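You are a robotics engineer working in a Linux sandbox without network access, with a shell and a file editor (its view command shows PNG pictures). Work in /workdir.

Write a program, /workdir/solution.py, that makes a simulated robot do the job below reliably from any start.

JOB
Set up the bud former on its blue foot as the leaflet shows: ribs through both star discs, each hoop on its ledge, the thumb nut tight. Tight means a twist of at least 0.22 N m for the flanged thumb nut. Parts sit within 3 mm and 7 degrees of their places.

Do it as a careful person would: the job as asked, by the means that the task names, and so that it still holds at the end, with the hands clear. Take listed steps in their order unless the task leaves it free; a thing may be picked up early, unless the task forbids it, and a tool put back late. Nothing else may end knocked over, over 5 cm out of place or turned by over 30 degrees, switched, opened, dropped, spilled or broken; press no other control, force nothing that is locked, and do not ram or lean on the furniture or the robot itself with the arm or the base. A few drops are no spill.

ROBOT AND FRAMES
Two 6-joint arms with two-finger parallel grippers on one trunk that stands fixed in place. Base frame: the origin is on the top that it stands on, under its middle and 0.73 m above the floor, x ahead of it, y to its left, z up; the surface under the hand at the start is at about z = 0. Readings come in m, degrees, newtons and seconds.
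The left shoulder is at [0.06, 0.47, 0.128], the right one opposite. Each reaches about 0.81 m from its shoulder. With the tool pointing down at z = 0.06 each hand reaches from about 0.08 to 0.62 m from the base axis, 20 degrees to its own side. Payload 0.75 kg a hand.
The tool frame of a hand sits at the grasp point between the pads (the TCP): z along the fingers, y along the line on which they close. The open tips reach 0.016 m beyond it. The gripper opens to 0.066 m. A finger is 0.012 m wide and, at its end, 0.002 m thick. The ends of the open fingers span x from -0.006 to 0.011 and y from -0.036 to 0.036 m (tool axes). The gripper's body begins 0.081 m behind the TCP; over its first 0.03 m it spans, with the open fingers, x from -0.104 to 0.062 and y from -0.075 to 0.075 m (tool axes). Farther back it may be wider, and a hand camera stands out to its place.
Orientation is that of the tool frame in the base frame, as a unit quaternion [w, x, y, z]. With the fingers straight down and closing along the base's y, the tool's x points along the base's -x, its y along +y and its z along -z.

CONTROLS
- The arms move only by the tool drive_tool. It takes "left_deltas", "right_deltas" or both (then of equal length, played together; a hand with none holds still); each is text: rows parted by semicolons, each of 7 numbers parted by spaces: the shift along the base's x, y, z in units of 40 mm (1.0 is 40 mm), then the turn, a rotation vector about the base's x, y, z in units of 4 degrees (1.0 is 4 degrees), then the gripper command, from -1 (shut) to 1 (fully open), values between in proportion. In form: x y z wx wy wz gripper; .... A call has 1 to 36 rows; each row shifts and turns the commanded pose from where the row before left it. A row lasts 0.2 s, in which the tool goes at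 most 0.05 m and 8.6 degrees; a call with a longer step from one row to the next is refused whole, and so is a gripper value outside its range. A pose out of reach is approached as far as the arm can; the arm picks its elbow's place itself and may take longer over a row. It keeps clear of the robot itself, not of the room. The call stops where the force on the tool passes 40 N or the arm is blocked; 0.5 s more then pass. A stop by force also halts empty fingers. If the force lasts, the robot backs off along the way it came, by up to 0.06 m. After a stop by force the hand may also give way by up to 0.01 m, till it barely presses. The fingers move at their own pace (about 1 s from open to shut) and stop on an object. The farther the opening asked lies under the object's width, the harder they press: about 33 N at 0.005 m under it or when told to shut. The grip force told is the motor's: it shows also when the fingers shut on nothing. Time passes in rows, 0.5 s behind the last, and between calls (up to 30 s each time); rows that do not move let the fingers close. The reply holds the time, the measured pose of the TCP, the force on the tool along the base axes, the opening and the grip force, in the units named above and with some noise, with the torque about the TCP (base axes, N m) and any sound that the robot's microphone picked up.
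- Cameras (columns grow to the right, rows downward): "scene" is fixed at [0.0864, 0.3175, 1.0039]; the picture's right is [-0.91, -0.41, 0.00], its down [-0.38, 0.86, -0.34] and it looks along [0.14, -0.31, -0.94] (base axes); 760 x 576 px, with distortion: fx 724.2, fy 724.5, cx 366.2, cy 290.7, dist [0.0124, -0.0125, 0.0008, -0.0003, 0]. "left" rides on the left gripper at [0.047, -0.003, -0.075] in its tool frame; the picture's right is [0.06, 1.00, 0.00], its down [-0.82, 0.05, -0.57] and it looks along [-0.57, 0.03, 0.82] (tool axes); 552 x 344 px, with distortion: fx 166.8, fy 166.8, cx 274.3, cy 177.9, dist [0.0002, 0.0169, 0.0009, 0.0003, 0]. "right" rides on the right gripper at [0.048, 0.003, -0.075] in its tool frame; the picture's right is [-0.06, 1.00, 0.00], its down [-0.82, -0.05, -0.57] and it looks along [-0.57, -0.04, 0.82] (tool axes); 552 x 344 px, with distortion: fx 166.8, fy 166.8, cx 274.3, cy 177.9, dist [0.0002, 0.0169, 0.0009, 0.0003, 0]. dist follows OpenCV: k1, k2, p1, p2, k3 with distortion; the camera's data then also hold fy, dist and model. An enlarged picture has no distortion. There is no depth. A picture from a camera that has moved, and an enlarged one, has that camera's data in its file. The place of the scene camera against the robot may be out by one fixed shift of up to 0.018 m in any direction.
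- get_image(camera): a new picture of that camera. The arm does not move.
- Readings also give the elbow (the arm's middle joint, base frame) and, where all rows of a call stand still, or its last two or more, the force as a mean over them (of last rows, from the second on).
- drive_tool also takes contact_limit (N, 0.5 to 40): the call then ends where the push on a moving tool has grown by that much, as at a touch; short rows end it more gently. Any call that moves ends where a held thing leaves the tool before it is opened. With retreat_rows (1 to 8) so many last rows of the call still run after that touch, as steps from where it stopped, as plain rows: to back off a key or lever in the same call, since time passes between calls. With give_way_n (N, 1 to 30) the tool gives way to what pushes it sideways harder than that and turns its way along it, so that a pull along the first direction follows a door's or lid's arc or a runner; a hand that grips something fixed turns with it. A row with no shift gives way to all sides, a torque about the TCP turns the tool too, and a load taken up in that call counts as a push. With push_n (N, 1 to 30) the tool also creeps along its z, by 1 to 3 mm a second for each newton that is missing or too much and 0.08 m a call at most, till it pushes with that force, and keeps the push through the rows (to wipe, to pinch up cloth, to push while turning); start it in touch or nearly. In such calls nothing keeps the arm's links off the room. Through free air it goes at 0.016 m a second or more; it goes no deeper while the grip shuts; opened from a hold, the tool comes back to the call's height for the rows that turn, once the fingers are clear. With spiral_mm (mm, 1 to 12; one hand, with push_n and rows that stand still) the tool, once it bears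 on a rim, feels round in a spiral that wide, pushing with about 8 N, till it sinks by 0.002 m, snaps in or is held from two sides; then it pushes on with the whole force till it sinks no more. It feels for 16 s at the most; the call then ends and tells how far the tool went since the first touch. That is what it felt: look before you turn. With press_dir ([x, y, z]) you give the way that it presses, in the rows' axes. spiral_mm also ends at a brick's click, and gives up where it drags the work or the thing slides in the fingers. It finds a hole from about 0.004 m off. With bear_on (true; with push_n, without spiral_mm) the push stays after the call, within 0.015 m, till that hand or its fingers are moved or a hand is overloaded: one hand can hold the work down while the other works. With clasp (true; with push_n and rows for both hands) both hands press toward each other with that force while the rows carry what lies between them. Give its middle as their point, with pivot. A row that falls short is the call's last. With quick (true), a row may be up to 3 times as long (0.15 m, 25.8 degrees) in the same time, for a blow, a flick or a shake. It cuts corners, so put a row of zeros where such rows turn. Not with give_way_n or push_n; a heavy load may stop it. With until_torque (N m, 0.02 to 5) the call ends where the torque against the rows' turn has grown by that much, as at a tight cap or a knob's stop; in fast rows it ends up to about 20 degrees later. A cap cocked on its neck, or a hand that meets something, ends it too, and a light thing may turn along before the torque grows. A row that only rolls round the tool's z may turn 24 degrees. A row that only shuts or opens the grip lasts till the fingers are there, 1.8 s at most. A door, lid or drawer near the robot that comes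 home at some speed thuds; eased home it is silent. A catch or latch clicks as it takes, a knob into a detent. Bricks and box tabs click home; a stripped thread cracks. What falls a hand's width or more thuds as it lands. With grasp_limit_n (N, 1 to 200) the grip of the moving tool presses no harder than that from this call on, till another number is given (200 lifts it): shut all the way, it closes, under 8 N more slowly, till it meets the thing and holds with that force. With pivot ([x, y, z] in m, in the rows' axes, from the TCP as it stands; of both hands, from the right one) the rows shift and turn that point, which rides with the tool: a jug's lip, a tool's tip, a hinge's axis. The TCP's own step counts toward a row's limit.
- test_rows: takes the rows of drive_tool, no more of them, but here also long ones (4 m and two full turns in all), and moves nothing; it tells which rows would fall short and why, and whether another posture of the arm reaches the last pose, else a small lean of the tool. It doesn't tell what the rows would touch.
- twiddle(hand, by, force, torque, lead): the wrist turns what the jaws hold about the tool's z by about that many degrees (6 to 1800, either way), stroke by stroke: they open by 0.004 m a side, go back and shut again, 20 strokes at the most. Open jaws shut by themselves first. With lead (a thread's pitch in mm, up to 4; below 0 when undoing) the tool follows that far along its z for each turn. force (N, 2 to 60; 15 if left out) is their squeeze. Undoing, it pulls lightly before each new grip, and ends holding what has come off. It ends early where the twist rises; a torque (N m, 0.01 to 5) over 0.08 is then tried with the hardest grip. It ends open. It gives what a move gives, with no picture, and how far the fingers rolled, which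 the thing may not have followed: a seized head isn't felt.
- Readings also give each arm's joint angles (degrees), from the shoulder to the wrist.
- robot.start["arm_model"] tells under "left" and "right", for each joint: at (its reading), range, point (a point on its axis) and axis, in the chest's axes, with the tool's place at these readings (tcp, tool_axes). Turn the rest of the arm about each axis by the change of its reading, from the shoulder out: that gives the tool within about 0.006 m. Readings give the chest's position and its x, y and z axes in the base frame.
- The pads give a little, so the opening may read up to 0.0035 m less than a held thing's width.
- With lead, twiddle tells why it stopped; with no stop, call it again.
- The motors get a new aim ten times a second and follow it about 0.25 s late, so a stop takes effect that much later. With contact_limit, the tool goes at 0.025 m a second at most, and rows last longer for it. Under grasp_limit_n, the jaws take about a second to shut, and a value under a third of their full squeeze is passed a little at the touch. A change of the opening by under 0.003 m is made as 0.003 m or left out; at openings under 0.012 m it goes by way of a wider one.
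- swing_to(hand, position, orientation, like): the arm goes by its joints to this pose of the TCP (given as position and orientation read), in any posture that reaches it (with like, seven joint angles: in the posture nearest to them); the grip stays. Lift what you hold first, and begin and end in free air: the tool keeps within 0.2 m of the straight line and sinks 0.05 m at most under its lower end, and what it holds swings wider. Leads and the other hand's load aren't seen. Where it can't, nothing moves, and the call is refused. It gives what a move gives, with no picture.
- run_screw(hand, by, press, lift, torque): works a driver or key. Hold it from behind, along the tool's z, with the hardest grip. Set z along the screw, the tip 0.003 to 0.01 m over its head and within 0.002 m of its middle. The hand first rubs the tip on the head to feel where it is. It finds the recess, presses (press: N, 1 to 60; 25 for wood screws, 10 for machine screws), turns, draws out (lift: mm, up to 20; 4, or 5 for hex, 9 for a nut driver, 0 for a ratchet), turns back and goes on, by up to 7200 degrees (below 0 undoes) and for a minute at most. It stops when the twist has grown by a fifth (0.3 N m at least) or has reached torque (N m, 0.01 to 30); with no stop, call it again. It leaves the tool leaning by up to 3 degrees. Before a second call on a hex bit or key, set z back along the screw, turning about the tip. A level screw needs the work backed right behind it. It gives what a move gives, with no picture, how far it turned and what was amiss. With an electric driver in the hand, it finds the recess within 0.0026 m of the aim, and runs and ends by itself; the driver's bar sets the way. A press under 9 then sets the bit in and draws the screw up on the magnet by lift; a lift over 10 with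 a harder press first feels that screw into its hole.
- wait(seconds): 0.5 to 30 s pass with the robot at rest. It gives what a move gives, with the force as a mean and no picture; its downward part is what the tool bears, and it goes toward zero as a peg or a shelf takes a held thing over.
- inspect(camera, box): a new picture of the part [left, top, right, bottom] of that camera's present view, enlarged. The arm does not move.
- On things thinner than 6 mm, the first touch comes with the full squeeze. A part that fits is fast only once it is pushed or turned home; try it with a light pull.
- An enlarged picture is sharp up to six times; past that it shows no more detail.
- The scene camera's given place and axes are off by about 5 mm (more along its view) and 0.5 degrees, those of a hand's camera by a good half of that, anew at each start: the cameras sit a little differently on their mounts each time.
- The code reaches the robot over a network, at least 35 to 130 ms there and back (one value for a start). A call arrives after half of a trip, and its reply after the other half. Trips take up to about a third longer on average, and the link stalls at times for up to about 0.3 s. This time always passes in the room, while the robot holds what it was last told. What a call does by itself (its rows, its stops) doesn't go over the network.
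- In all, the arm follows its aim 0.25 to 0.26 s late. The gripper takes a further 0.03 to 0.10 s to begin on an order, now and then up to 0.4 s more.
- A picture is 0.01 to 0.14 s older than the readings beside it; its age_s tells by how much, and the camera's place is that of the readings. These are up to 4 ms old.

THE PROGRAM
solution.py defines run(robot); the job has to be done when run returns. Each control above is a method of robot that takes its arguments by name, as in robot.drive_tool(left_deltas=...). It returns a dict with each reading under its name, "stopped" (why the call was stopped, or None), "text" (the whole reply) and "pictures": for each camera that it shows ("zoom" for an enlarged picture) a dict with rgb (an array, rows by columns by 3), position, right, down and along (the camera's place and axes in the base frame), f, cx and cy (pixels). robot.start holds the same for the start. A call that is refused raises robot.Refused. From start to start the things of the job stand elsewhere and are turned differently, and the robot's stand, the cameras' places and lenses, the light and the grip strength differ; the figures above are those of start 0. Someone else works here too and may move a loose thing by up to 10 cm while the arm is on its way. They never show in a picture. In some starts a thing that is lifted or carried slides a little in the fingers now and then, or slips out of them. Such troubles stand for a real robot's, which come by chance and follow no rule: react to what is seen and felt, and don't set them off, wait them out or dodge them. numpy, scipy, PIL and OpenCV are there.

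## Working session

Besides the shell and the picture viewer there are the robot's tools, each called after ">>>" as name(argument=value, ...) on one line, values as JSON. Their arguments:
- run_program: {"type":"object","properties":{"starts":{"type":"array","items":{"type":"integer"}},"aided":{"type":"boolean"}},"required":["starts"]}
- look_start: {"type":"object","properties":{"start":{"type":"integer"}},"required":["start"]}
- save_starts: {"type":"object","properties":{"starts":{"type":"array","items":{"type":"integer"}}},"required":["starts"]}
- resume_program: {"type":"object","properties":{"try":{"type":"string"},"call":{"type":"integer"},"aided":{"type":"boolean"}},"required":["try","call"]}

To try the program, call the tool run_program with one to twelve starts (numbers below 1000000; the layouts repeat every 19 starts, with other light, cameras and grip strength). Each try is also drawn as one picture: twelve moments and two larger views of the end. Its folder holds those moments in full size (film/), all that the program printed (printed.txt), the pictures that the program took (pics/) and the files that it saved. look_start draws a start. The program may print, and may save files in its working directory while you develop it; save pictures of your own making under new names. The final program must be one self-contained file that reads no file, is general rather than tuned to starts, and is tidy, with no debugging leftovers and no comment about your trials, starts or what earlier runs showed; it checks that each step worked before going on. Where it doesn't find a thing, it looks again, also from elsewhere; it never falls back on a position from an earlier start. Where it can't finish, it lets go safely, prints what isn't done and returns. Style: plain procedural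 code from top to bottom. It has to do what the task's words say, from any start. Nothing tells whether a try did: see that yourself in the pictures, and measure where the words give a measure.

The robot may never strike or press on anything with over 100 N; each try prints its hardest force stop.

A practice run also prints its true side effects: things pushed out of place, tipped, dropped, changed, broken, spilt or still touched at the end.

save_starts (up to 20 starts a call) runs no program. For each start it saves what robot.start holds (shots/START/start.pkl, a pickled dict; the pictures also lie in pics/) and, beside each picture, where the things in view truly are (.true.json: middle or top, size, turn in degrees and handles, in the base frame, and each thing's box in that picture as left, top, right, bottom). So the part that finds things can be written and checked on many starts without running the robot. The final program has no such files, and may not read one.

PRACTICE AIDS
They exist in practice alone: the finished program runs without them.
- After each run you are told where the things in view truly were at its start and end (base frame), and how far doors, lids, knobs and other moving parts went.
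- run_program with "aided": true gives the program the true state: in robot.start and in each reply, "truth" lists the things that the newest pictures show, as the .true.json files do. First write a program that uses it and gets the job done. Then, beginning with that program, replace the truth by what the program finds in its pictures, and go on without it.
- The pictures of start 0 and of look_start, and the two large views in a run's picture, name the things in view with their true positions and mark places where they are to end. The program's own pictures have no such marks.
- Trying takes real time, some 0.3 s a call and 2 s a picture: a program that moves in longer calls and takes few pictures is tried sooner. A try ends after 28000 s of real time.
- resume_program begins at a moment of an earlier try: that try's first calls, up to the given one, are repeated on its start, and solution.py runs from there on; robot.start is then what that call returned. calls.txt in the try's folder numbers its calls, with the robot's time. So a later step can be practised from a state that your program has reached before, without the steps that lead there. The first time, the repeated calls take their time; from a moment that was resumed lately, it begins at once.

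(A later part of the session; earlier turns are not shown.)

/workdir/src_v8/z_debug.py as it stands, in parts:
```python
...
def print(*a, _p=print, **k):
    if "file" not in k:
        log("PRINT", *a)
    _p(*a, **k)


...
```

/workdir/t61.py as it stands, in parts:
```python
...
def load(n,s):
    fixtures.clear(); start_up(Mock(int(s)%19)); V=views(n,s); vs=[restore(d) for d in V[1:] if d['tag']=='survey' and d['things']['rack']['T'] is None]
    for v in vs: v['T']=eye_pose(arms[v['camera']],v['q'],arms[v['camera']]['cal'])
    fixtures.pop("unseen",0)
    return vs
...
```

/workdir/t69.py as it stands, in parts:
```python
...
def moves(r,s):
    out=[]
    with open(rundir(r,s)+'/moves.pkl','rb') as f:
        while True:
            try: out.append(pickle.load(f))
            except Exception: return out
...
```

View /workdir/v/a.png

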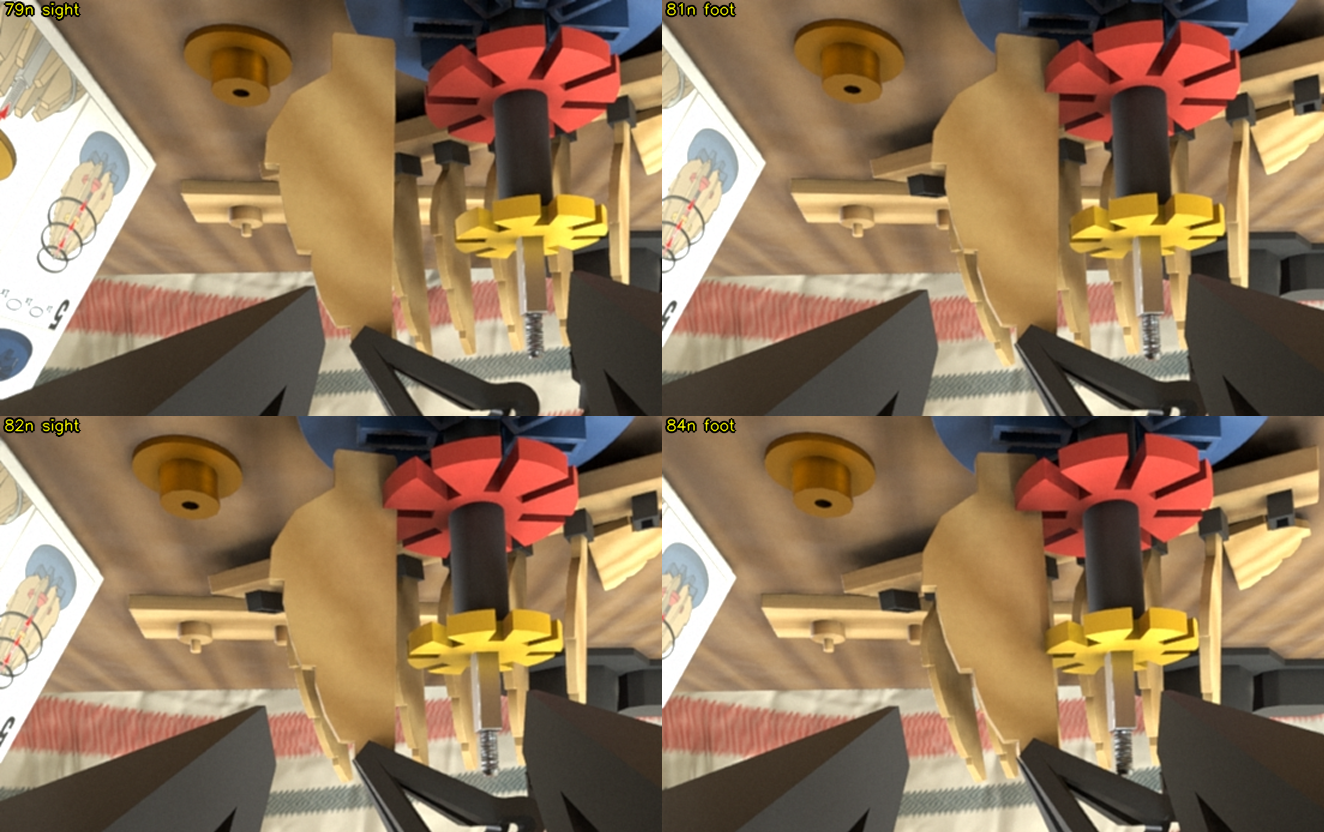

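```bash
cd /workdir && for f in runs/029_*/log.txt runs/03[03]_*/log.txt; do echo "$f $(grep -m1 'PLAN rib' $f | cut -c1-100)"; done; cat > t80.py <<'E'
from dev import *
for d in sorted(glob.glob('runs/03[03]_*')):
    M=[]
    with open(d+'/moves.pkl','rb') as f:
        while True:
            try: M.append(pickle.load(f))
            except Exception: break
    ms=[m for m in M if m['load']=='rib 8' and len(m['path'])>24][:1]
    for m in ms:
        p=m['path']; print(d,m['hand'],m['clock'],len(p),'min bend',p[:,2].min().round(),'start',p[0].round(),'end',p[-1].round(),m['force'])
    print('    low bends',[(m['clock'],m['hand'][0],int(m['path'][:,2].min())) for m in M if m['path'][:,2].min()<30 and len(m['path'])>20][:12])
E
python3 t80.py
```

```text
runs/029_start136/log.txt  479.1  555 PLAN rib 8 5.94 ('left', 6, 50, array([ 24.48,   0.  , 133.06]))
runs/029_start140/log.txt  406.8  493 PLAN rib 8 5.15 ('left', 6, 50, array([ 24.48,   0.  , 133.06]))
runs/029_start142/log.txt  420.8  509 PLAN rib 8 5.66 ('left', 6, 65, array([ 22.81,   0.  , 131.65]))
runs/029_start143/log.txt  411.2  496 PLAN rib 8 4.56 ('left', 6, 30, array([ 26.17,   0.  , 134.18]))
runs/029_start145/log.txt  402.1  480 PLAN rib 8 2.4 ('left', 6, 10, array([ 29.07,   0.  , 134.31]))
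runs/029_start146/log.txt  448.0  538 PLAN rib 8 5.08 ('left', 6, 50, array([ 24.48,   0.  , 133.06]))
runs/029_start149/log.txt  431.3  512 PLAN rib 8 5.63 ('left', 6, 65, array([ 22.81,   0.  , 131.65]))
runs/029_start151/log.txt  424.1  501 PLAN rib 8 5.6 ('left', 6, 65, array([ 22.81,   0.  , 131.65]))
runs/030_start152/log.txt  426.0  597 PLAN rib 8 5.49 ('left', 6, 50, array([ 23.48,   0.  , 133.06]))
runs/030_start153/log.txt  590.2  798 PLAN rib 8 5.54 ('left', 6, 40, array([ 24.77,   0.  , 133.74]))
runs/030_start154/log.txt  456.8  637 PLAN rib 8 5.42 ('left', 6, 40, array([ 24.77,   0.  , 133.74]))
runs/030_start155/log.txt  436.4  603 PLAN rib 8 6.08 ('left', 6, 50, array([ 23.48,   0.  , 133.06]))
runs/030_start156/log.txt  585.5  754 PLAN rib 8 3.61 ('left', 6, 20, array([ 27.61,   0.  , 134.37]))
runs/030_start161/log.txt  442.4  615 PLAN rib 8 5.94 ('left', 6, 50, array([ 23.48,   0.  , 133.06]))
runs/030_start168/log.txt 
runs/030_start170/log.txt  418.2  582 PLAN rib 8 5.94 ('left', 6, 50, array([ 23.48,   0.  , 133.06]))
runs/033_start157/log.txt  601.3  763 PLAN rib 8 5.55 ('left', 6, 50, array([ 23.48,   0.  , 133.06]))
runs/033_start158/log.txt  492.8  651 PLAN rib 8 5.59 ('left', 6, 50, array([ 23.48,   0.  , 133.06]))
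runs/033_start160/log.txt  436.6  577 PLAN rib 8 5.44 ('left', 6, 40, array([ 24.77,   0.  , 133.74]))
runs/033_start163/log.txt 
runs/033_start166/log.txt  448.6  592 PLAN rib 8 5.42 ('left', 6, 40, array([ 24.77,   0.  , 133.74]))
runs/033_start167/log.txt  426.9  578 PLAN rib 8 5.35 ('left', 6, 40, array([ 24.77,   0.  , 133.74]))
runs/033_start169/log.txt  500.9  627 PLAN rib 8 5.52 ('left', 6, 50, array([ 23.48,   0.  , 133.06]))
runs/033_start171/log.txt  423.4  550 PLAN rib 8 5.49 ('left', 6, 50, array([ 23.48,   0.  , 133.06]))
runs/030_start152 left 455.6 38 min bend 26.0 start [-25.  36.  68. -49.  65.  83.] end [-71.  50.  43.  46.  74. -81.] [1.5, -3.9, 0.8]
    low bends [(291.1, 'l', 26), (347.5, 'l', 28), (455.6, 'l', 25), (580.1, 'r', 26), (635.3, 'l', 29), (658.3, 'l', 25), (737.6, 'l', 25), (814.1, 'r', 26), (965.9, 'r', 26), (1036.0, 'r', 27), (1120.1, 'r', 27)]
runs/030_start153 left 617.7 30 min bend 27.0 start [-46.   8.  99. -25.  45.  58.] end [-68.  52.  35.  35.  79. -67.] [0.9, -1.8, -0.1]
    low bends [(361.6, 'l', 26), (442.9, 'l', 27), (465.2, 'l', 25), (498.4, 'l', 29), (617.7, 'l', 26), (818.1, 'r', 26), (903.3, 'l', 25), (984.8, 'r', 27), (1349.9, 'r', 28), (1463.1, 'r', 27)]
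runs/030_start154 left 489.4 37 min bend 27.0 start [-32.  17.  90. -40.  56.  77.] end [-68.  52.  34.  34.  79. -71.] [-6.1, 15.4, -6.9]
    low bends [(297.5, 'l', 25), (489.4, 'l', 26), (567.9, 'r', 27), (595.9, 'r', 26), (1112.6, 'r', 25), (1203.0, 'r', 26)]
runs/030_start155 left 478.8 36 min bend 27.0 start [-32.  11. 103. -55.  45.  85.] end [-65.  55.  35.  44.  73. -72.] [4.6, -11.6, 1.0]
    low bends [(226.6, 'l', 26), (293.9, 'l', 26), (339.2, 'l', 25), (361.7, 'l', 27), (478.8, 'l', 26), (560.5, 'r', 25), (623.8, 'l', 26), (650.5, 'l', 25), (666.6, 'l', 23), (697.0, 'l', 25), (723.1, 'r', 25), (1134.8, 'r', 25)]
runs/030_start156 left 615.1 39 min bend 26.0 start [-33.  31.  62. -16.  78.  66.] end [-59.  49.  35.  15.  88. -57.] [8.1, -14.7, 4.1]
    low bends [(12.3, 'r', 23), (615.1, 'l', 26), (692.5, 'l', 26), (787.8, 'r', 25), (866.3, 'l', 27), (942.1, 'r', 24), (1019.4, 'r', 26), (1275.2, 'r', 26), (1344.4, 'r', 26), (1422.0, 'r', 26), (1473.7, 'l', 26)]
runs/030_start161 left 471.0 39 min bend 26.0 start [-29.  27.  82. -50.  61.  90.] end [-66.  56.  33.  46.  74. -72.] [-3.7, 10.2, -4.2]
    low bends [(220.0, 'l', 26), (291.7, 'l', 26), (338.3, 'l', 25), (361.0, 'l', 27), (471.0, 'l', 25), (580.3, 'r', 25), (693.7, 'l', 25), (709.7, 'l', 17), (741.2, 'l', 16), (767.5, 'r', 25), (1242.6, 'r', 25), (1306.8, 'r', 25)]
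    low bends [(276.2, 'l', 26), (323.4, 'l', 25)]
runs/030_start170 left 452.3 48 min bend 26.0 start [-18.  41.  58. -54.  74.  89.] end [-62.  55.  33.  38.  76. -68.] [-3.9, 5.1, -2.4]
    low bends [(215.3, 'l', 27), (395.0, 'l', 26), (452.3, 'l', 26), (550.9, 'l', 26), (604.3, 'r', 26), (695.6, 'l', 27), (728.4, 'l', 26), (822.5, 'l', 26), (886.6, 'l', 26), (909.7, 'l', 25), (924.6, 'l', 17), (932.1, 'l', 18)]
runs/033_start157 left 637.1 47 min bend 27.0 start [-27.  22.  89. -54.  52.  84.] end [-69.  52.  40.  44.  78. -77.] [-5.0, 12.5, -5.4]
    low bends [(12.4, 'r', 22), (448.1, 'l', 26), (637.1, 'l', 26), (724.6, 'r', 29), (802.5, 'l', 26), (810.2, 'r', 24), (864.4, 'l', 28), (872.3, 'r', 23), (893.5, 'r', 26), (972.3, 'l', 29)]
runs/033_start158 left 530.3 42 min bend 27.0 start [-29.  27.  82. -46.  54.  85.] end [-72.  51.  41.  50.  75. -75.] [-0.9, -1.5, -1.5]
    low bends [(12.0, 'r', 24), (330.2, 'l', 27), (348.5, 'l', 27), (466.8, 'r', 29), (530.3, 'l', 26), (609.9, 'r', 26), (685.6, 'l', 27), (772.8, 'l', 26), (869.9, 'r', 28), (929.7, 'l', 29)]
runs/033_start160 left 466.8 39 min bend 26.0 start [-31.  23.  82. -42.  59.  76.] end [-66.  53.  32.  30.  82. -68.] [1.8, -4.5, 1.2]
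    low bends [(288.2, 'l', 27), (354.4, 'l', 26), (466.8, 'l', 26), (552.9, 'r', 26), (637.7, 'l', 26), (699.2, 'l', 26), (800.1, 'r', 26), (875.6, 'r', 26), (951.8, 'l', 27)]
    low bends [(282.1, 'l', 26)]
runs/033_start166 left 482.0 38 min bend 27.0 start [-27.  22.  85. -43.  58.  75.] end [-66.  51.  37.  31.  79. -69.] [10.6, -12.5, 14.0]
    low bends [(261.7, 'l', 26), (288.6, 'l', 27), (356.6, 'l', 27), (482.0, 'l', 27), (546.8, 'l', 28), (1565.7, 'r', 26), (1590.9, 'r', 26), (1632.8, 'l', 26), (1743.5, 'l', 17)]
runs/033_start167 left 456.1 37 min bend 27.0 start [-26.  32.  69. -41.  67.  76.] end [-66.  51.  36.  30.  78. -72.] [1.7, -2.7, -1.8]
    low bends [(286.9, 'l', 27), (348.4, 'l', 26), (456.1, 'l', 26), (530.6, 'r', 26), (616.1, 'l', 26), (690.9, 'l', 29), (775.6, 'r', 29), (1132.2, 'r', 27)]
runs/033_start169 left 531.5 40 min bend 26.0 start [-27.  31.  75. -40.  63.  78.] end [-74.  50.  46.  55.  70. -82.] [-1.2, 8.5, -3.3]
    low bends [(213.9, 'l', 29), (290.2, 'l', 26), (531.5, 'l', 25), (1122.4, 'l', 26), (1587.1, 'r', 26), (1610.2, 'r', 26), (1675.4, 'l', 26), (1685.9, 'r', 26), (1713.8, 'r', 25), (1942.5, 'l', 25)]
runs/033_start171 left 453.7 40 min bend 27.0 start [-25.  36.  67. -49.  66.  84.] end [-71.  50.  44.  46.  73. -81.] [0.4, -2.6, -1.6]
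    low bends [(291.3, 'l', 27), (453.7, 'l', 26), (538.8, 'r', 26), (597.9, 'l', 29), (622.0, 'l', 26), (701.3, 'l', 26), (783.4, 'r', 26), (1005.5, 'r', 27)]
```

```bash
cd /workdir && wc -l src/*.py && cat build.sh && cat src/k_run.py && cat src/z_debug.py
```

```text
  164 src/a_geo.py
  177 src/b_fit.py
  131 src/c_parts.py
  109 src/d_arm.py
  223 src/e_move.py
  118 src/f_look.py
  262 src/g_find.py
  202 src/h_plan.py
  234 src/i_act.py
  273 src/j_set.py
   88 src/k_run.py
  119 src/z_debug.py
 2100 total
#!/bin/bash
# build.sh [exp.py] [state files...]
cd /workdir; cat src/[a-y]_*.py src/z_debug.py ${1:-exp.py} > solution.py; shift
if [ -n "$1" ]; then echo "RESUME = [" >> solution.py; for f in "$@"; do echo "'$(base64 -w0 $f)'," >> solution.py; done; echo "]" >> solution.py; fi
python3 -m py_compile solution.py


# ---------------------------------------------------------------- the job

STEPS = ["short sleeve", "wide disc", "long sleeve", "narrow disc"] + 8 * ["rib"] + HOOPS + ["nut"]


def install(kind, mishaps):
    """Set one part of a kind, going on from however things are. A hand that cannot set its part passes it on."""
    hand = next((h for h in arms if arms[h]["load"]), None)
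    if hand and mishaps % 3 == 0:
        put_down(hand)
    if not any(arm["load"] for arm in arms.values()):
        if mishaps or missing(pending(kind)) == pending(kind):
            find_again(pending(kind))
        names = sorted((name for name in pending(kind) if not missing([name])), key=lambda name: -things[name]["T"][0, 3])
        if not names:
            raise Trouble(f"the {kind} is nowhere to be seen")
        hand = pick(np.roll(names, -(mishaps // 3)).tolist(), min(mishaps, 3))
    for _ in range(4):
        held = hand, arms[hand]["load"], inv(arms[hand]["hold"]), arms[hand]["width"]
        cost, placing = best_place(*held, obstacles(hand, (), False))
        passing, plan = plan_handover(*held, placings(other(hand), held[1])) if cost > HANDOVER_COST + 3 else (np.inf, None)
        if placing and cost < HANDOVER_COST + passing:
            return set_part(hand, *placing)
        if plan is None:
            break
        hand = hand_over(hand, *plan)
    raise Trouble(f"no hand can set the {kind}")


def draw_back():
    """Bring both hands into free air, each with its part if it still holds one."""
    state["observer"] = None
    for hand in sorted(arms, key=lambda h: arms[h]["load"] is not None):
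        name = arms[hand]["load"]
        if name and holding(hand):
            lift_clear(hand)
        elif name or room(hand, joints_now(hand), obstacles(hand)) < 15:
            let_go(hand)
            if name:
                lose(name)


def do_step(kind, left, mishaps):
    """Do one step of the leaflet, with so many parts of its kind left. After a mishap the hands draw back first."""
    if mishaps:
        draw_back()
        hand = min(arms, key=lambda h: (arms[h]["load"] is not None, h != nearest_hand(things["foot"]["T"][:3, 3])))
        find_foot(hand)
        if "last set" in state and missing(state["last set"][:1]):
            confirm(hand, *state["last set"])
    if len(pending(kind)) == left:
        install(kind, mishaps)
    if kind == "nut":
        tighten()


def stand_down(mishaps):
    """Put down whatever is still held and bring both hands clear."""
    draw_back()
    for hand in sorted(arms, reverse=mishaps % 2):
        if arms[hand]["load"]:
            put_down(hand)
        park(hand)


def persist(action, *details):
    """Go on trying an action, which is told the number of mishaps so far. Returns whether it worked in the end."""
    for mishaps in range(9):
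        try:
            action(*details, mishaps)
            return True
        except (Trouble, state["robot"].Refused) as trouble:
            print(f"Mishap: {trouble}")
    return False


def run(robot):
    start_up(robot)
    steps = list(STEPS)
    if persist(survey):
        while steps and persist(do_step, steps[0], len(pending(steps[0]))):
            steps.pop(0)
            checkpoint(steps[:1])
    if not persist(stand_down):
        steps.append("bringing the hands clear")
    print("Not done: " + ", ".join(steps) if steps else "The bud former is set up and its nut is tight.")


import pickle, time, traceback
np.set_printoptions(precision=2, suppress=True, linewidth=200)
LOG = open("log.txt", "w")
KEPT = [0]
SEEN = set()
T0 = time.time()


def log(*a):
    print("%6.1f %4d" % (state["readings"]["clock"], time.time() - T0), *[round(float(x), 2) if isinstance(x, (float, np.floating)) else x for x in a], file=LOG, flush=True)


def keep(tag, view, **k):
    KEPT[0] += 1
    log("pic", KEPT[0], tag, *[v for n, v in k.items() if isinstance(v, float)], k.get("name", ""))
    d = {n: v for n, v in view.items() if isinstance(n, str) and n not in ("slopes", "fingers", "rgb", "maps")}
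    d["png"] = cv2.imencode(".png", view["rgb"])[1]
    d.update(tag=tag, info=k, things={n: dict(t) for n, t in things.items()}, fixtures={n: f[1] for n, f in fixtures.items()},
             arms={h: dict(a) for h, a in arms.items()}, readings={n: v for n, v in state["readings"].items() if n not in ("pictures", "text", "truth")})
    with open("views.pkl", "ab") as f:
        pickle.dump(d, f)


class Counting:
    def __init__(self, robot, calls=0):
        self._r, self.calls = robot, calls

    def __getattr__(self, name):
        f = getattr(self._r, name)
        if name in ("start", "Refused"):
            return f

        def call(**k):
            self.calls += 1
            r = f(**k)
            if name == "drive_tool":
                t = r["text"].split("\n")[0]
                import re
                key = re.sub(r"[-0-9.]+", "#", t)[:60]
                if key not in SEEN:
                    SEEN.add(key); log("TEXT", r["text"][:400].replace("\n", " | "))
            return r
        return call


def checkpoint(tag):
    import zlib
    log("CHECKPOINT", tag, state["robot"].calls)
    lenses = {c: {k: (np.zeros_like(v) if k == "rgb" else v) for k, v in l.items() if isinstance(k, str) and k not in ("slopes", "maps")} for c, l in state["lenses"].items()}
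    st = {k: v for k, v in state.items() if k not in ("robot", "lenses", "readings")}
    st.update(lenses=lenses, readings={n: v for n, v in state["readings"].items() if n not in ("pictures", "text", "truth")})
    open("state_%d.pkl" % state["robot"].calls, "wb").write(zlib.compress(pickle.dumps(dict(state=st, arms=arms, things=things, fixtures=fixtures, calls=state["robot"].calls))))


_start_up, _survey, _run = start_up, survey, run


def start_up(robot):
    if "RESUME" not in globals():
        return _start_up(Counting(robot))
    import base64, zlib
    ds = [pickle.loads(zlib.decompress(base64.b64decode(r))) for r in RESUME]
    d = min(ds, key=lambda d: abs(d["state"]["readings"]["clock"] - robot.start["clock"]) + 1000 * sum(norm(np.array(d["state"]["readings"][h + "_position"]) - robot.start[h + "_position"]) for h in ("left", "right")))
    state.update(d["state"], robot=Counting(robot, d["calls"])); arms.update(d["arms"]); things.update(d["things"]); fixtures.update(d["fixtures"])
    state.setdefault("observer", None)
    for arm in arms.values():
        arm.setdefault("doubt", AIM_DOUBT); arm.setdefault("width", 66)
    for t in things.values():
        t.setdefault("last", []); t.setdefault("touched", t["seat"] is not None)
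        if t["seat"] is not None and t["kind"] != "nut":
            STEPS.remove(t["kind"])


def survey(mishaps):
    if "RESUME" not in globals():
        _survey(mishaps)
        log("MISSING", missing(things))
        checkpoint("survey")


def print(*a, _p=print, **k):
    if "file" not in k:
        log("PRINT", *a)
    _p(*a, **k)


def run(robot):
    try:
        _run(robot)
    except Exception:
        log(traceback.format_exc()); print(traceback.format_exc()[-250:])
    log("END")


_play, _follow = play, follow


def play(hand, steps, **options):
    arm = arms[hand]
    arm.setdefault("true", read_pose(hand))
    for s in steps:
        arm["true"] = nudged(arm["true"], s)
    try:
        _play(hand, steps, **options)
    except Trouble:
        arm["true"] = read_pose(hand)
        raise


def follow(hand, path, free=True):
    arm, before = arms[hand], joints_now(hand)
    _follow(hand, path, free)
    if free and np.abs(joints_now(hand) - path[-1]).max() > 2.5:
        log("BIG MISS", joints_now(hand) - path[-1], state["readings"]["text"][:300].replace("\n", " | "))
    with open("moves.pkl", "ab") as f:
        pickle.dump(dict(hand=hand, path=np.array(path), before=before, after=joints_now(hand), true=joints_for(arm, arm["true"]), free=free, load=arm["load"],
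                         clock=state["readings"]["clock"], force=state["readings"][hand + "_contact_force"], torque=state["readings"][hand + "_torque"]), f)
```

```bash
cd /workdir && cat src/g_find.py
```

```text
# ---------------------------------------------------------------- finding the parts

MAP_PIXEL = 1.25


def missing(names):
    return [name for name in names if things[name]["T"] is None]


def pending(kind):
    return [name for name, thing in things.items() if thing["kind"] == kind and thing["seat"] is None]


def racked():
    return [name for name in RIBS if not things[name]["touched"]]


def lose(name):
    """The part is not where it was thought to be."""
    things[name].update(last=[things[name]["T"]], T=None, seat=None)


def find_leaflet(view):
    poses = [pose((540, y, 0), (0, 0, a)) for y in (-100, 0, 100) for a in range(-12, 13, 2)]
    T, share, _ = match(view, [(LEAFLET, SAME)], poses, 70, (50, 60, 3, 0.5, 0.5, 6))
    log("leaflet", T[:3, 3], share)
    return pose(-10 * X) @ levelled(T) if share > 0.4 else None


def top_view(views, middle, half, level, dark):
    """The views laid flat on a level with their edges averaged. For a dark part, darkness and its outline count too."""
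    size = (2 * half + 1, 2 * half + 1)
    top = dict(T=pose(middle + (level + 5000) * Z, (180, 0, 0)), rgb=np.zeros(size, np.uint8), f=5000 / MAP_PIXEL, centre=half, dist=None)
    total, count = np.zeros((9, *size), np.float32), np.full(size, 0.3, np.float32)
    for view in views:
        free = np.full(view["rgb"].shape[:2], 255, np.uint8)
        for (body, T), part in product(view["fingers"][:2], (slice(0, 16), slice(16, 32))):
            cv2.fillConvexPoly(free, cv2.convexHull(project(view, apply(T, body["corners"][part])).astype(np.int32)), 0)
        square = prism(circle(100, 4), level, level)[:4] + view["T"][:3, 3] * (1, 1, 0)
        flatten = cv2.getPerspectiveTransform(*[project(v, square).astype(np.float32) for v in (view, top)])
        free = cv2.erode(cv2.warpPerspective(free, flatten, size), np.ones((15, 15), np.uint8))
        x, y, w, h = cv2.boundingRect(free)
        if w and h:
            crop = np.s_[y:y + h, x:x + w]
            flat = cv2.warpPerspective(cv2.GaussianBlur(view["rgb"], (0, 0), 0.8), flatten, size)[crop]
            red, seen = flat[..., 0], free[crop] > 0
            for layer, values in zip(total, [*edge_maps(slopes_of(flat), 1.2), red < 0.8 * np.median(red[seen])]):
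                layer[crop] += values * seen
            count[crop] += seen
    total /= count
    for layer, values in zip(total, edge_maps(slopes_of(200 + 52 * total[8] ** 2), 1.2) if dark else ()):
        layer += 2 * values
    return dict(top, maps=total[:8]), cv2.blur(total[8], (11, 11)) if dark else np.ones(size)


def taken(points):
    """Which of the points lie within something known, behind the robot or behind the leaflet."""
    solid = [(KINDS[t["kind"]]["hull"], t["T"]) for t in things.values() if t["T"] is not None and "hoop" not in t["kind"]]
    out = (points[..., 0] < 0) | (apply(inv(fixtures["leaflet"][1]), points)[..., 0] > 0)
    for body, T in [*solid, *fixtures.values()]:
        near = norm(points - apply(T, body["middle"])) < body["radius"]
        for planes in body["planes"]:
            out[near] |= (apply(inv(T), points[near]) @ planes[:, :3].T + planes[:, 3]).max(1) < 0
    return out


def candidates(kind, views, middle, reach):
    """Free places where the outline of a part at rest suits the views best."""
    body, pixels, found = KINDS[kind]["body"], int(reach / MAP_PIXEL), []
    u, v = np.meshgrid(*2 * [np.linspace(-reach, reach, pixels // 2)])
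    for level, rests in KINDS[kind]["rests"].items():
        top, darkness = top_view(views, middle, pixels + 64, level, "sleeve" in kind)
        free = ~taken(middle + np.dstack([u, -v, np.full(u.shape, apply(rests[0], body["middle"])[2])]))
        weight = darkness[64:-64, 64:-64] * cv2.resize(free.astype(np.float32), (2 * pixels + 1, 2 * pixels + 1))
        best = []
        for T in slide(top, [(body, SAME)], [pose(middle) @ R for R in rests], pixels, keep=60, most=120, weight=weight):
            if all(norm(apply(T, body["middle"]) - apply(B, body["middle"])) > 8 for B in best):
                best.append(T)
        found += best[:4]
    return found


def weigh(views, parts, T, spread):
    """Fit the parts to all views. They differ a little in their errors, so each one judges the result on its own."""
    T = fit(views, parts, T, spread, bodies(), (6, 4, 3, 2))[0]
    counts = [len(seen_edges(v, [(b, T @ P) for b, P in parts], [*bodies(), *v["fingers"]])[0]) for v in views]
    shares = [n * match(v, parts, [T], 9, (2, 2, 1, 0.2, 0.2, 0.2), bodies(), 1)[1] for v, n in zip(views, counts) if n]
    return T, sum(shares) / (sum(counts) + 10)


def hung_candidates(name, views):
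    """Poses that suit the views for a hoop which hangs on the former, with one side on a ledge or on the ribs' tops."""
    perches = product(((0, 66, 85), (0, 56, 107), (0, 48, 125), (0, 39, 140), (0, 23, 158)), range(0, 360, 15), range(2, 70, 6))
    poses = [on_foot(spin(a) @ pose(perch, tilt * X) @ pose(-KINDS[name]["radius"] * Y)) for perch, a, tilt in perches]
    poses = [T for T in poses if apply(T, body_of(name)["corners"])[:, 2].min() > SOCKET_TOP]
    views = sorted(views, key=lambda view: norm(view["T"][:2, 3] - things["foot"]["T"][:2, 3]))[:3]
    return [T for view in views for T in slide(view, [(body_of(name), SAME)], poses, 8, bodies(), keep=4, most=120)]


def identify(names, views, middle, reach):
    """Give each of these parts the free place that the views bear out best. One that has fallen may lie aslant."""
    fits = []
    for name in names:
        poses = candidates(things[name]["kind"], views, middle, reach)
        fits += [(name, *weigh(views, [(body_of(name), SAME)], T, (4, 4, 1, 1, 1, 6))) for T in poses]
        if things[name]["touched"]:
            for T in poses + things[name]["last"] + (hung_candidates(name, views) if name in HOOPS else []):
                T, share = weigh(views, [(body_of(name), SAME)], T, (6, 6, 10, 12, 12, 6))
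                fits += [(name, T, share - 0.05)] if apply(T, body_of(name)["corners"])[:, 2].min() > -5 else []
    for name, T, share in sorted(fits, key=lambda f: -f[2]):
        log("cand", name, T[:3, 3], tilt_of(T), share)
        if things[name]["T"] is None and share > 0.62 and taken(apply(T, body_of(name)["skin"]) + 3 * Z).mean() < 0.15 + 0.3 * (name in HOOPS):
            things[name]["T"] = squared(views, things[name]["kind"], T)


def identify_rack(views, middle, reach):
    """The rack looks much the same turned round or a place farther on; the ribs in it tell."""
    rib, slots = body_of(RIBS[0]), np.array([RIBS.index(name) for name in racked()])
    parts = [(body_of("rack"), SAME)] + [(rib, pose((0, k * RACK_PITCH, 0))) for k in slots]
    poses = [T @ inv(RACK_MIDDLE) @ spin(a) @ RACK_MIDDLE for T in candidates("rack", views, middle, reach) for a in (0, 180)]
    fits = [fit(views, parts, T, (4, 4, 1, 0.3, 0.3, 2), bodies(), (6, 4, 3, 2)) for T in poses]
    T = max(fits, key=lambda f: f[1], default=[SAME])[0]
    shares = [weigh(views, [(rib, SAME)], T @ pose((0, k * RACK_PITCH, 0)), (1, 1, 1, 0.3, 0.3, 0.3))[1] for k in range(-2, 10)]
    first = max(range(5), key=lambda k: np.take(shares, slots + k).sum())
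    log("rack", np.array(shares))
    if np.take(shares, slots + first).max() > 0.6:
        things["rack"]["T"] = T = T @ pose((0, (first - 2) * RACK_PITCH, 0))
        for k in slots:
            things[RIBS[k]]["T"] = T @ pose((0, k * RACK_PITCH, 0))


def refine_leaflet(views):
    parts, rough = [(LEAFLET, SAME)], fixtures["leaflet"][1]
    fits = [fit(views, parts, rough @ pose((x, y, 0)), (5, 10, 1, 0.5, 0.5, 2)) for x in range(-18, 37, 6) for y in (-12, 0, 12)]
    T, share = weigh(views, parts, max(fits, key=lambda f: f[1])[0], (5, 10, 1, 0.5, 0.5, 2))
    log("leaflet", rough[:3, 3], T[:3, 3], share)
    if share > 0.6:
        fixtures["leaflet"] = LEAFLET, T


def add_stand(name, first, second, pieces):
    """A stand that reaches from under one part to under another."""
    if name not in fixtures and not missing([first, second]):
        a, b = things[first]["T"][:3, 3], things[second]["T"][:3, 3]
        fixtures[name] = shape(pieces(norm(b - a)), 1), pose(a * (1, 1, 0), (0, 0, azimuth(b - a)))


def peg_board(length):
    return [block(-42, length + 42, -32, 32, 0, 12)] + [rod(5, 12, 32, 12) + k * length / 3 * X for k in (1, 2)]


def hoop_rails(length):
    return [block(-78, length + 68, y0, y1, 0, top) for y0, y1, top in ((-30, 30, 12), (-26, -17, 27.5), (17, 26, 27.5))]


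def identify_all(views):
    middle, reach = np.array([290.0, 100.0, 0.0]), 420
    if missing(racked()):
        for name in ["rack", *racked()]:
            things[name]["T"] = None
        identify_rack(views, middle, reach)
    for group in (("wide disc", "narrow disc", *HOOPS), ("short sleeve", "long sleeve", "nut", *missing(RIBS)[:1])):
        identify(missing(group), views, middle, reach)
        add_stand("board", "wide disc", "narrow disc", peg_board)
        add_stand("rails", "large hoop", "middle hoop", hoop_rails)


def survey_views(hand, places):
    views = []
    for place in places:
        try:
            travel(hand, vantage(hand, place, 380, 0, 10))
        except Trouble:
            continue
        views.append(picture(hand, [place], 150))
        keep("survey", views[-1])
    return views


def survey_places(hand, shift=0):
    """A round over the hand's half of the table."""
    rows = (-20, -200) if hand == "right" else (150, 350)
    return [np.array([x + shift, y + shift, 0.0]) for y, order in zip(rows, (1, -1)) for x in (130, 300, 450)[::order]]


def survey(mishaps):
    """Calibrate both hands on the foot, and find all the parts."""
    things["foot"]["T"], state["sightings"], views = pose((320, 0, 0) + 50 * bool(mishaps) * heading(120 * mishaps)), [], []
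    fixtures["unseen"] = shape([block(40, 540, -330, 440, 0, 165)], 8), SAME
    for hand in arms:
        park(hand)
    for hand in ("right", "left"):
        sightings = calibrate_hand(hand)
        views += [(hand, view) for view in survey_views(hand, survey_places(hand))]
        park(hand)
    for hand, view in views:
        view["T"] = eye_pose(arms[hand], view["q"], arms[hand]["cal"])
    views = [view for _, view in views]
    things["foot"]["T"] = squared(sightings, "foot", things["foot"]["T"])
    del fixtures["unseen"]
    refine_leaflet(views)
    identify_all(views)
    find_again([name for name in things if name != "rack"])


def nearest_hand(place):
    return min(arms, key=lambda hand: norm(place - arms[hand]["shoulder"]))


def find_again(names):
    """Look for those of the parts that are missing: round the place where each was last, then all over the table."""
    for name in missing(names):
        for T in things[name]["last"]:
            place = apply(T, body_of(name)["middle"]) * (1, 1, 0)
            hand = nearest_hand(place)
            park(other(hand))
            identify([name], survey_views(hand, [place + 70 * heading(a) for a in (0, 120, 240)]), place, 160)
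    for shift in (50, -50):
        if missing(names):
            views = []
            for hand in arms:
                park(other(hand))
                views += survey_views(hand, survey_places(hand, shift))
            identify_all(views)


def find_foot(hand):
    """The foot stands loose, so it may have been moved. Till a rib locks the discs, only the sockets tell its turn."""
    F = levelled(things["foot"]["T"])
    travel(hand, vantage(hand, F[:3, 3] + 50 * Z, 350, 0, 25))
    view = picture(hand, [F[:3, 3] + 10 * Z, F[:3, 3] + 110 * Z], 170)
    poses = [pose((x, y, 0)) @ F @ spin(a) for x, y, a in product((-80, 0, 80), (-80, 0, 80), range(-20, 21, 5))]
    T, share, _ = match(view, assembly(), poses, 50 * view["f"][0] / 350, (40, 40, 2, 0.4, 0.4, 5), keep=6)
    log("refoot", share, gap(F, T))
    keep("refoot", view, name="foot", T=T, share=share)
    if share > 0.5:
        things["foot"]["T"] = T
    if share > 0.5 and pending("rib") == RIBS:
        view, poses = picture(hand, [T[:3, 3] + 20 * Z], 70), [T @ spin(a) for a in range(-6, 7, 2)]
        things["foot"]["T"] = match(view, assembly()[:1], poses, 10, (2, 2, 2, 0.4, 0.4, 2), bodies(["foot"]), 6)[0]
        log("refoot2", gap(F, things["foot"]["T"]))
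        keep("refoot2", view, name="foot", T=things["foot"]["T"], share=share)


def start_up(robot):
    start = robot.start
    state.update(robot=robot, readings=dict(start), observer=None,
                 lenses={c: make_view(p) for c, p in start["pictures"].items()})
    for hand in ("left", "right"):
        arm = arms[hand] = make_arm(start["arm_model"][hand], start["chest position"])
        arm.update(aim=read_pose(hand), mount=inv(read_pose(hand)) @ state["lenses"][hand]["T"])
        fixtures[hand + " base"] = shape([rod(110, 0, 25), rod(70, 25, 170)], 6), pose(arm["shoulder"] * (1, 1, 0))
    for name in [*KINDS, *RIBS]:
        if name != "rib":
            things[name] = dict(kind="rib" if name.startswith("rib") else name, T=None, seat=None, last=[], touched=False)
    fixtures["mast"] = shape([rod(50, 0, 55), rod(40, 55, 110), apply(pose((0, 0, 90), (0, -19, 0)), rod(24, 0, 600))], 4), SAME
    fixtures["other work"] = shape([block(170, 700, -800, -330, 0, 110)], 8), SAME
    fixtures["other leaflet"] = LEAFLET, pose((470, -560, 0))
    leaflet = find_leaflet(state["lenses"]["scene"])
    fixtures["leaflet"] = LEAFLET, pose((470, 0, 0)) if leaflet is None else leaflet
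```

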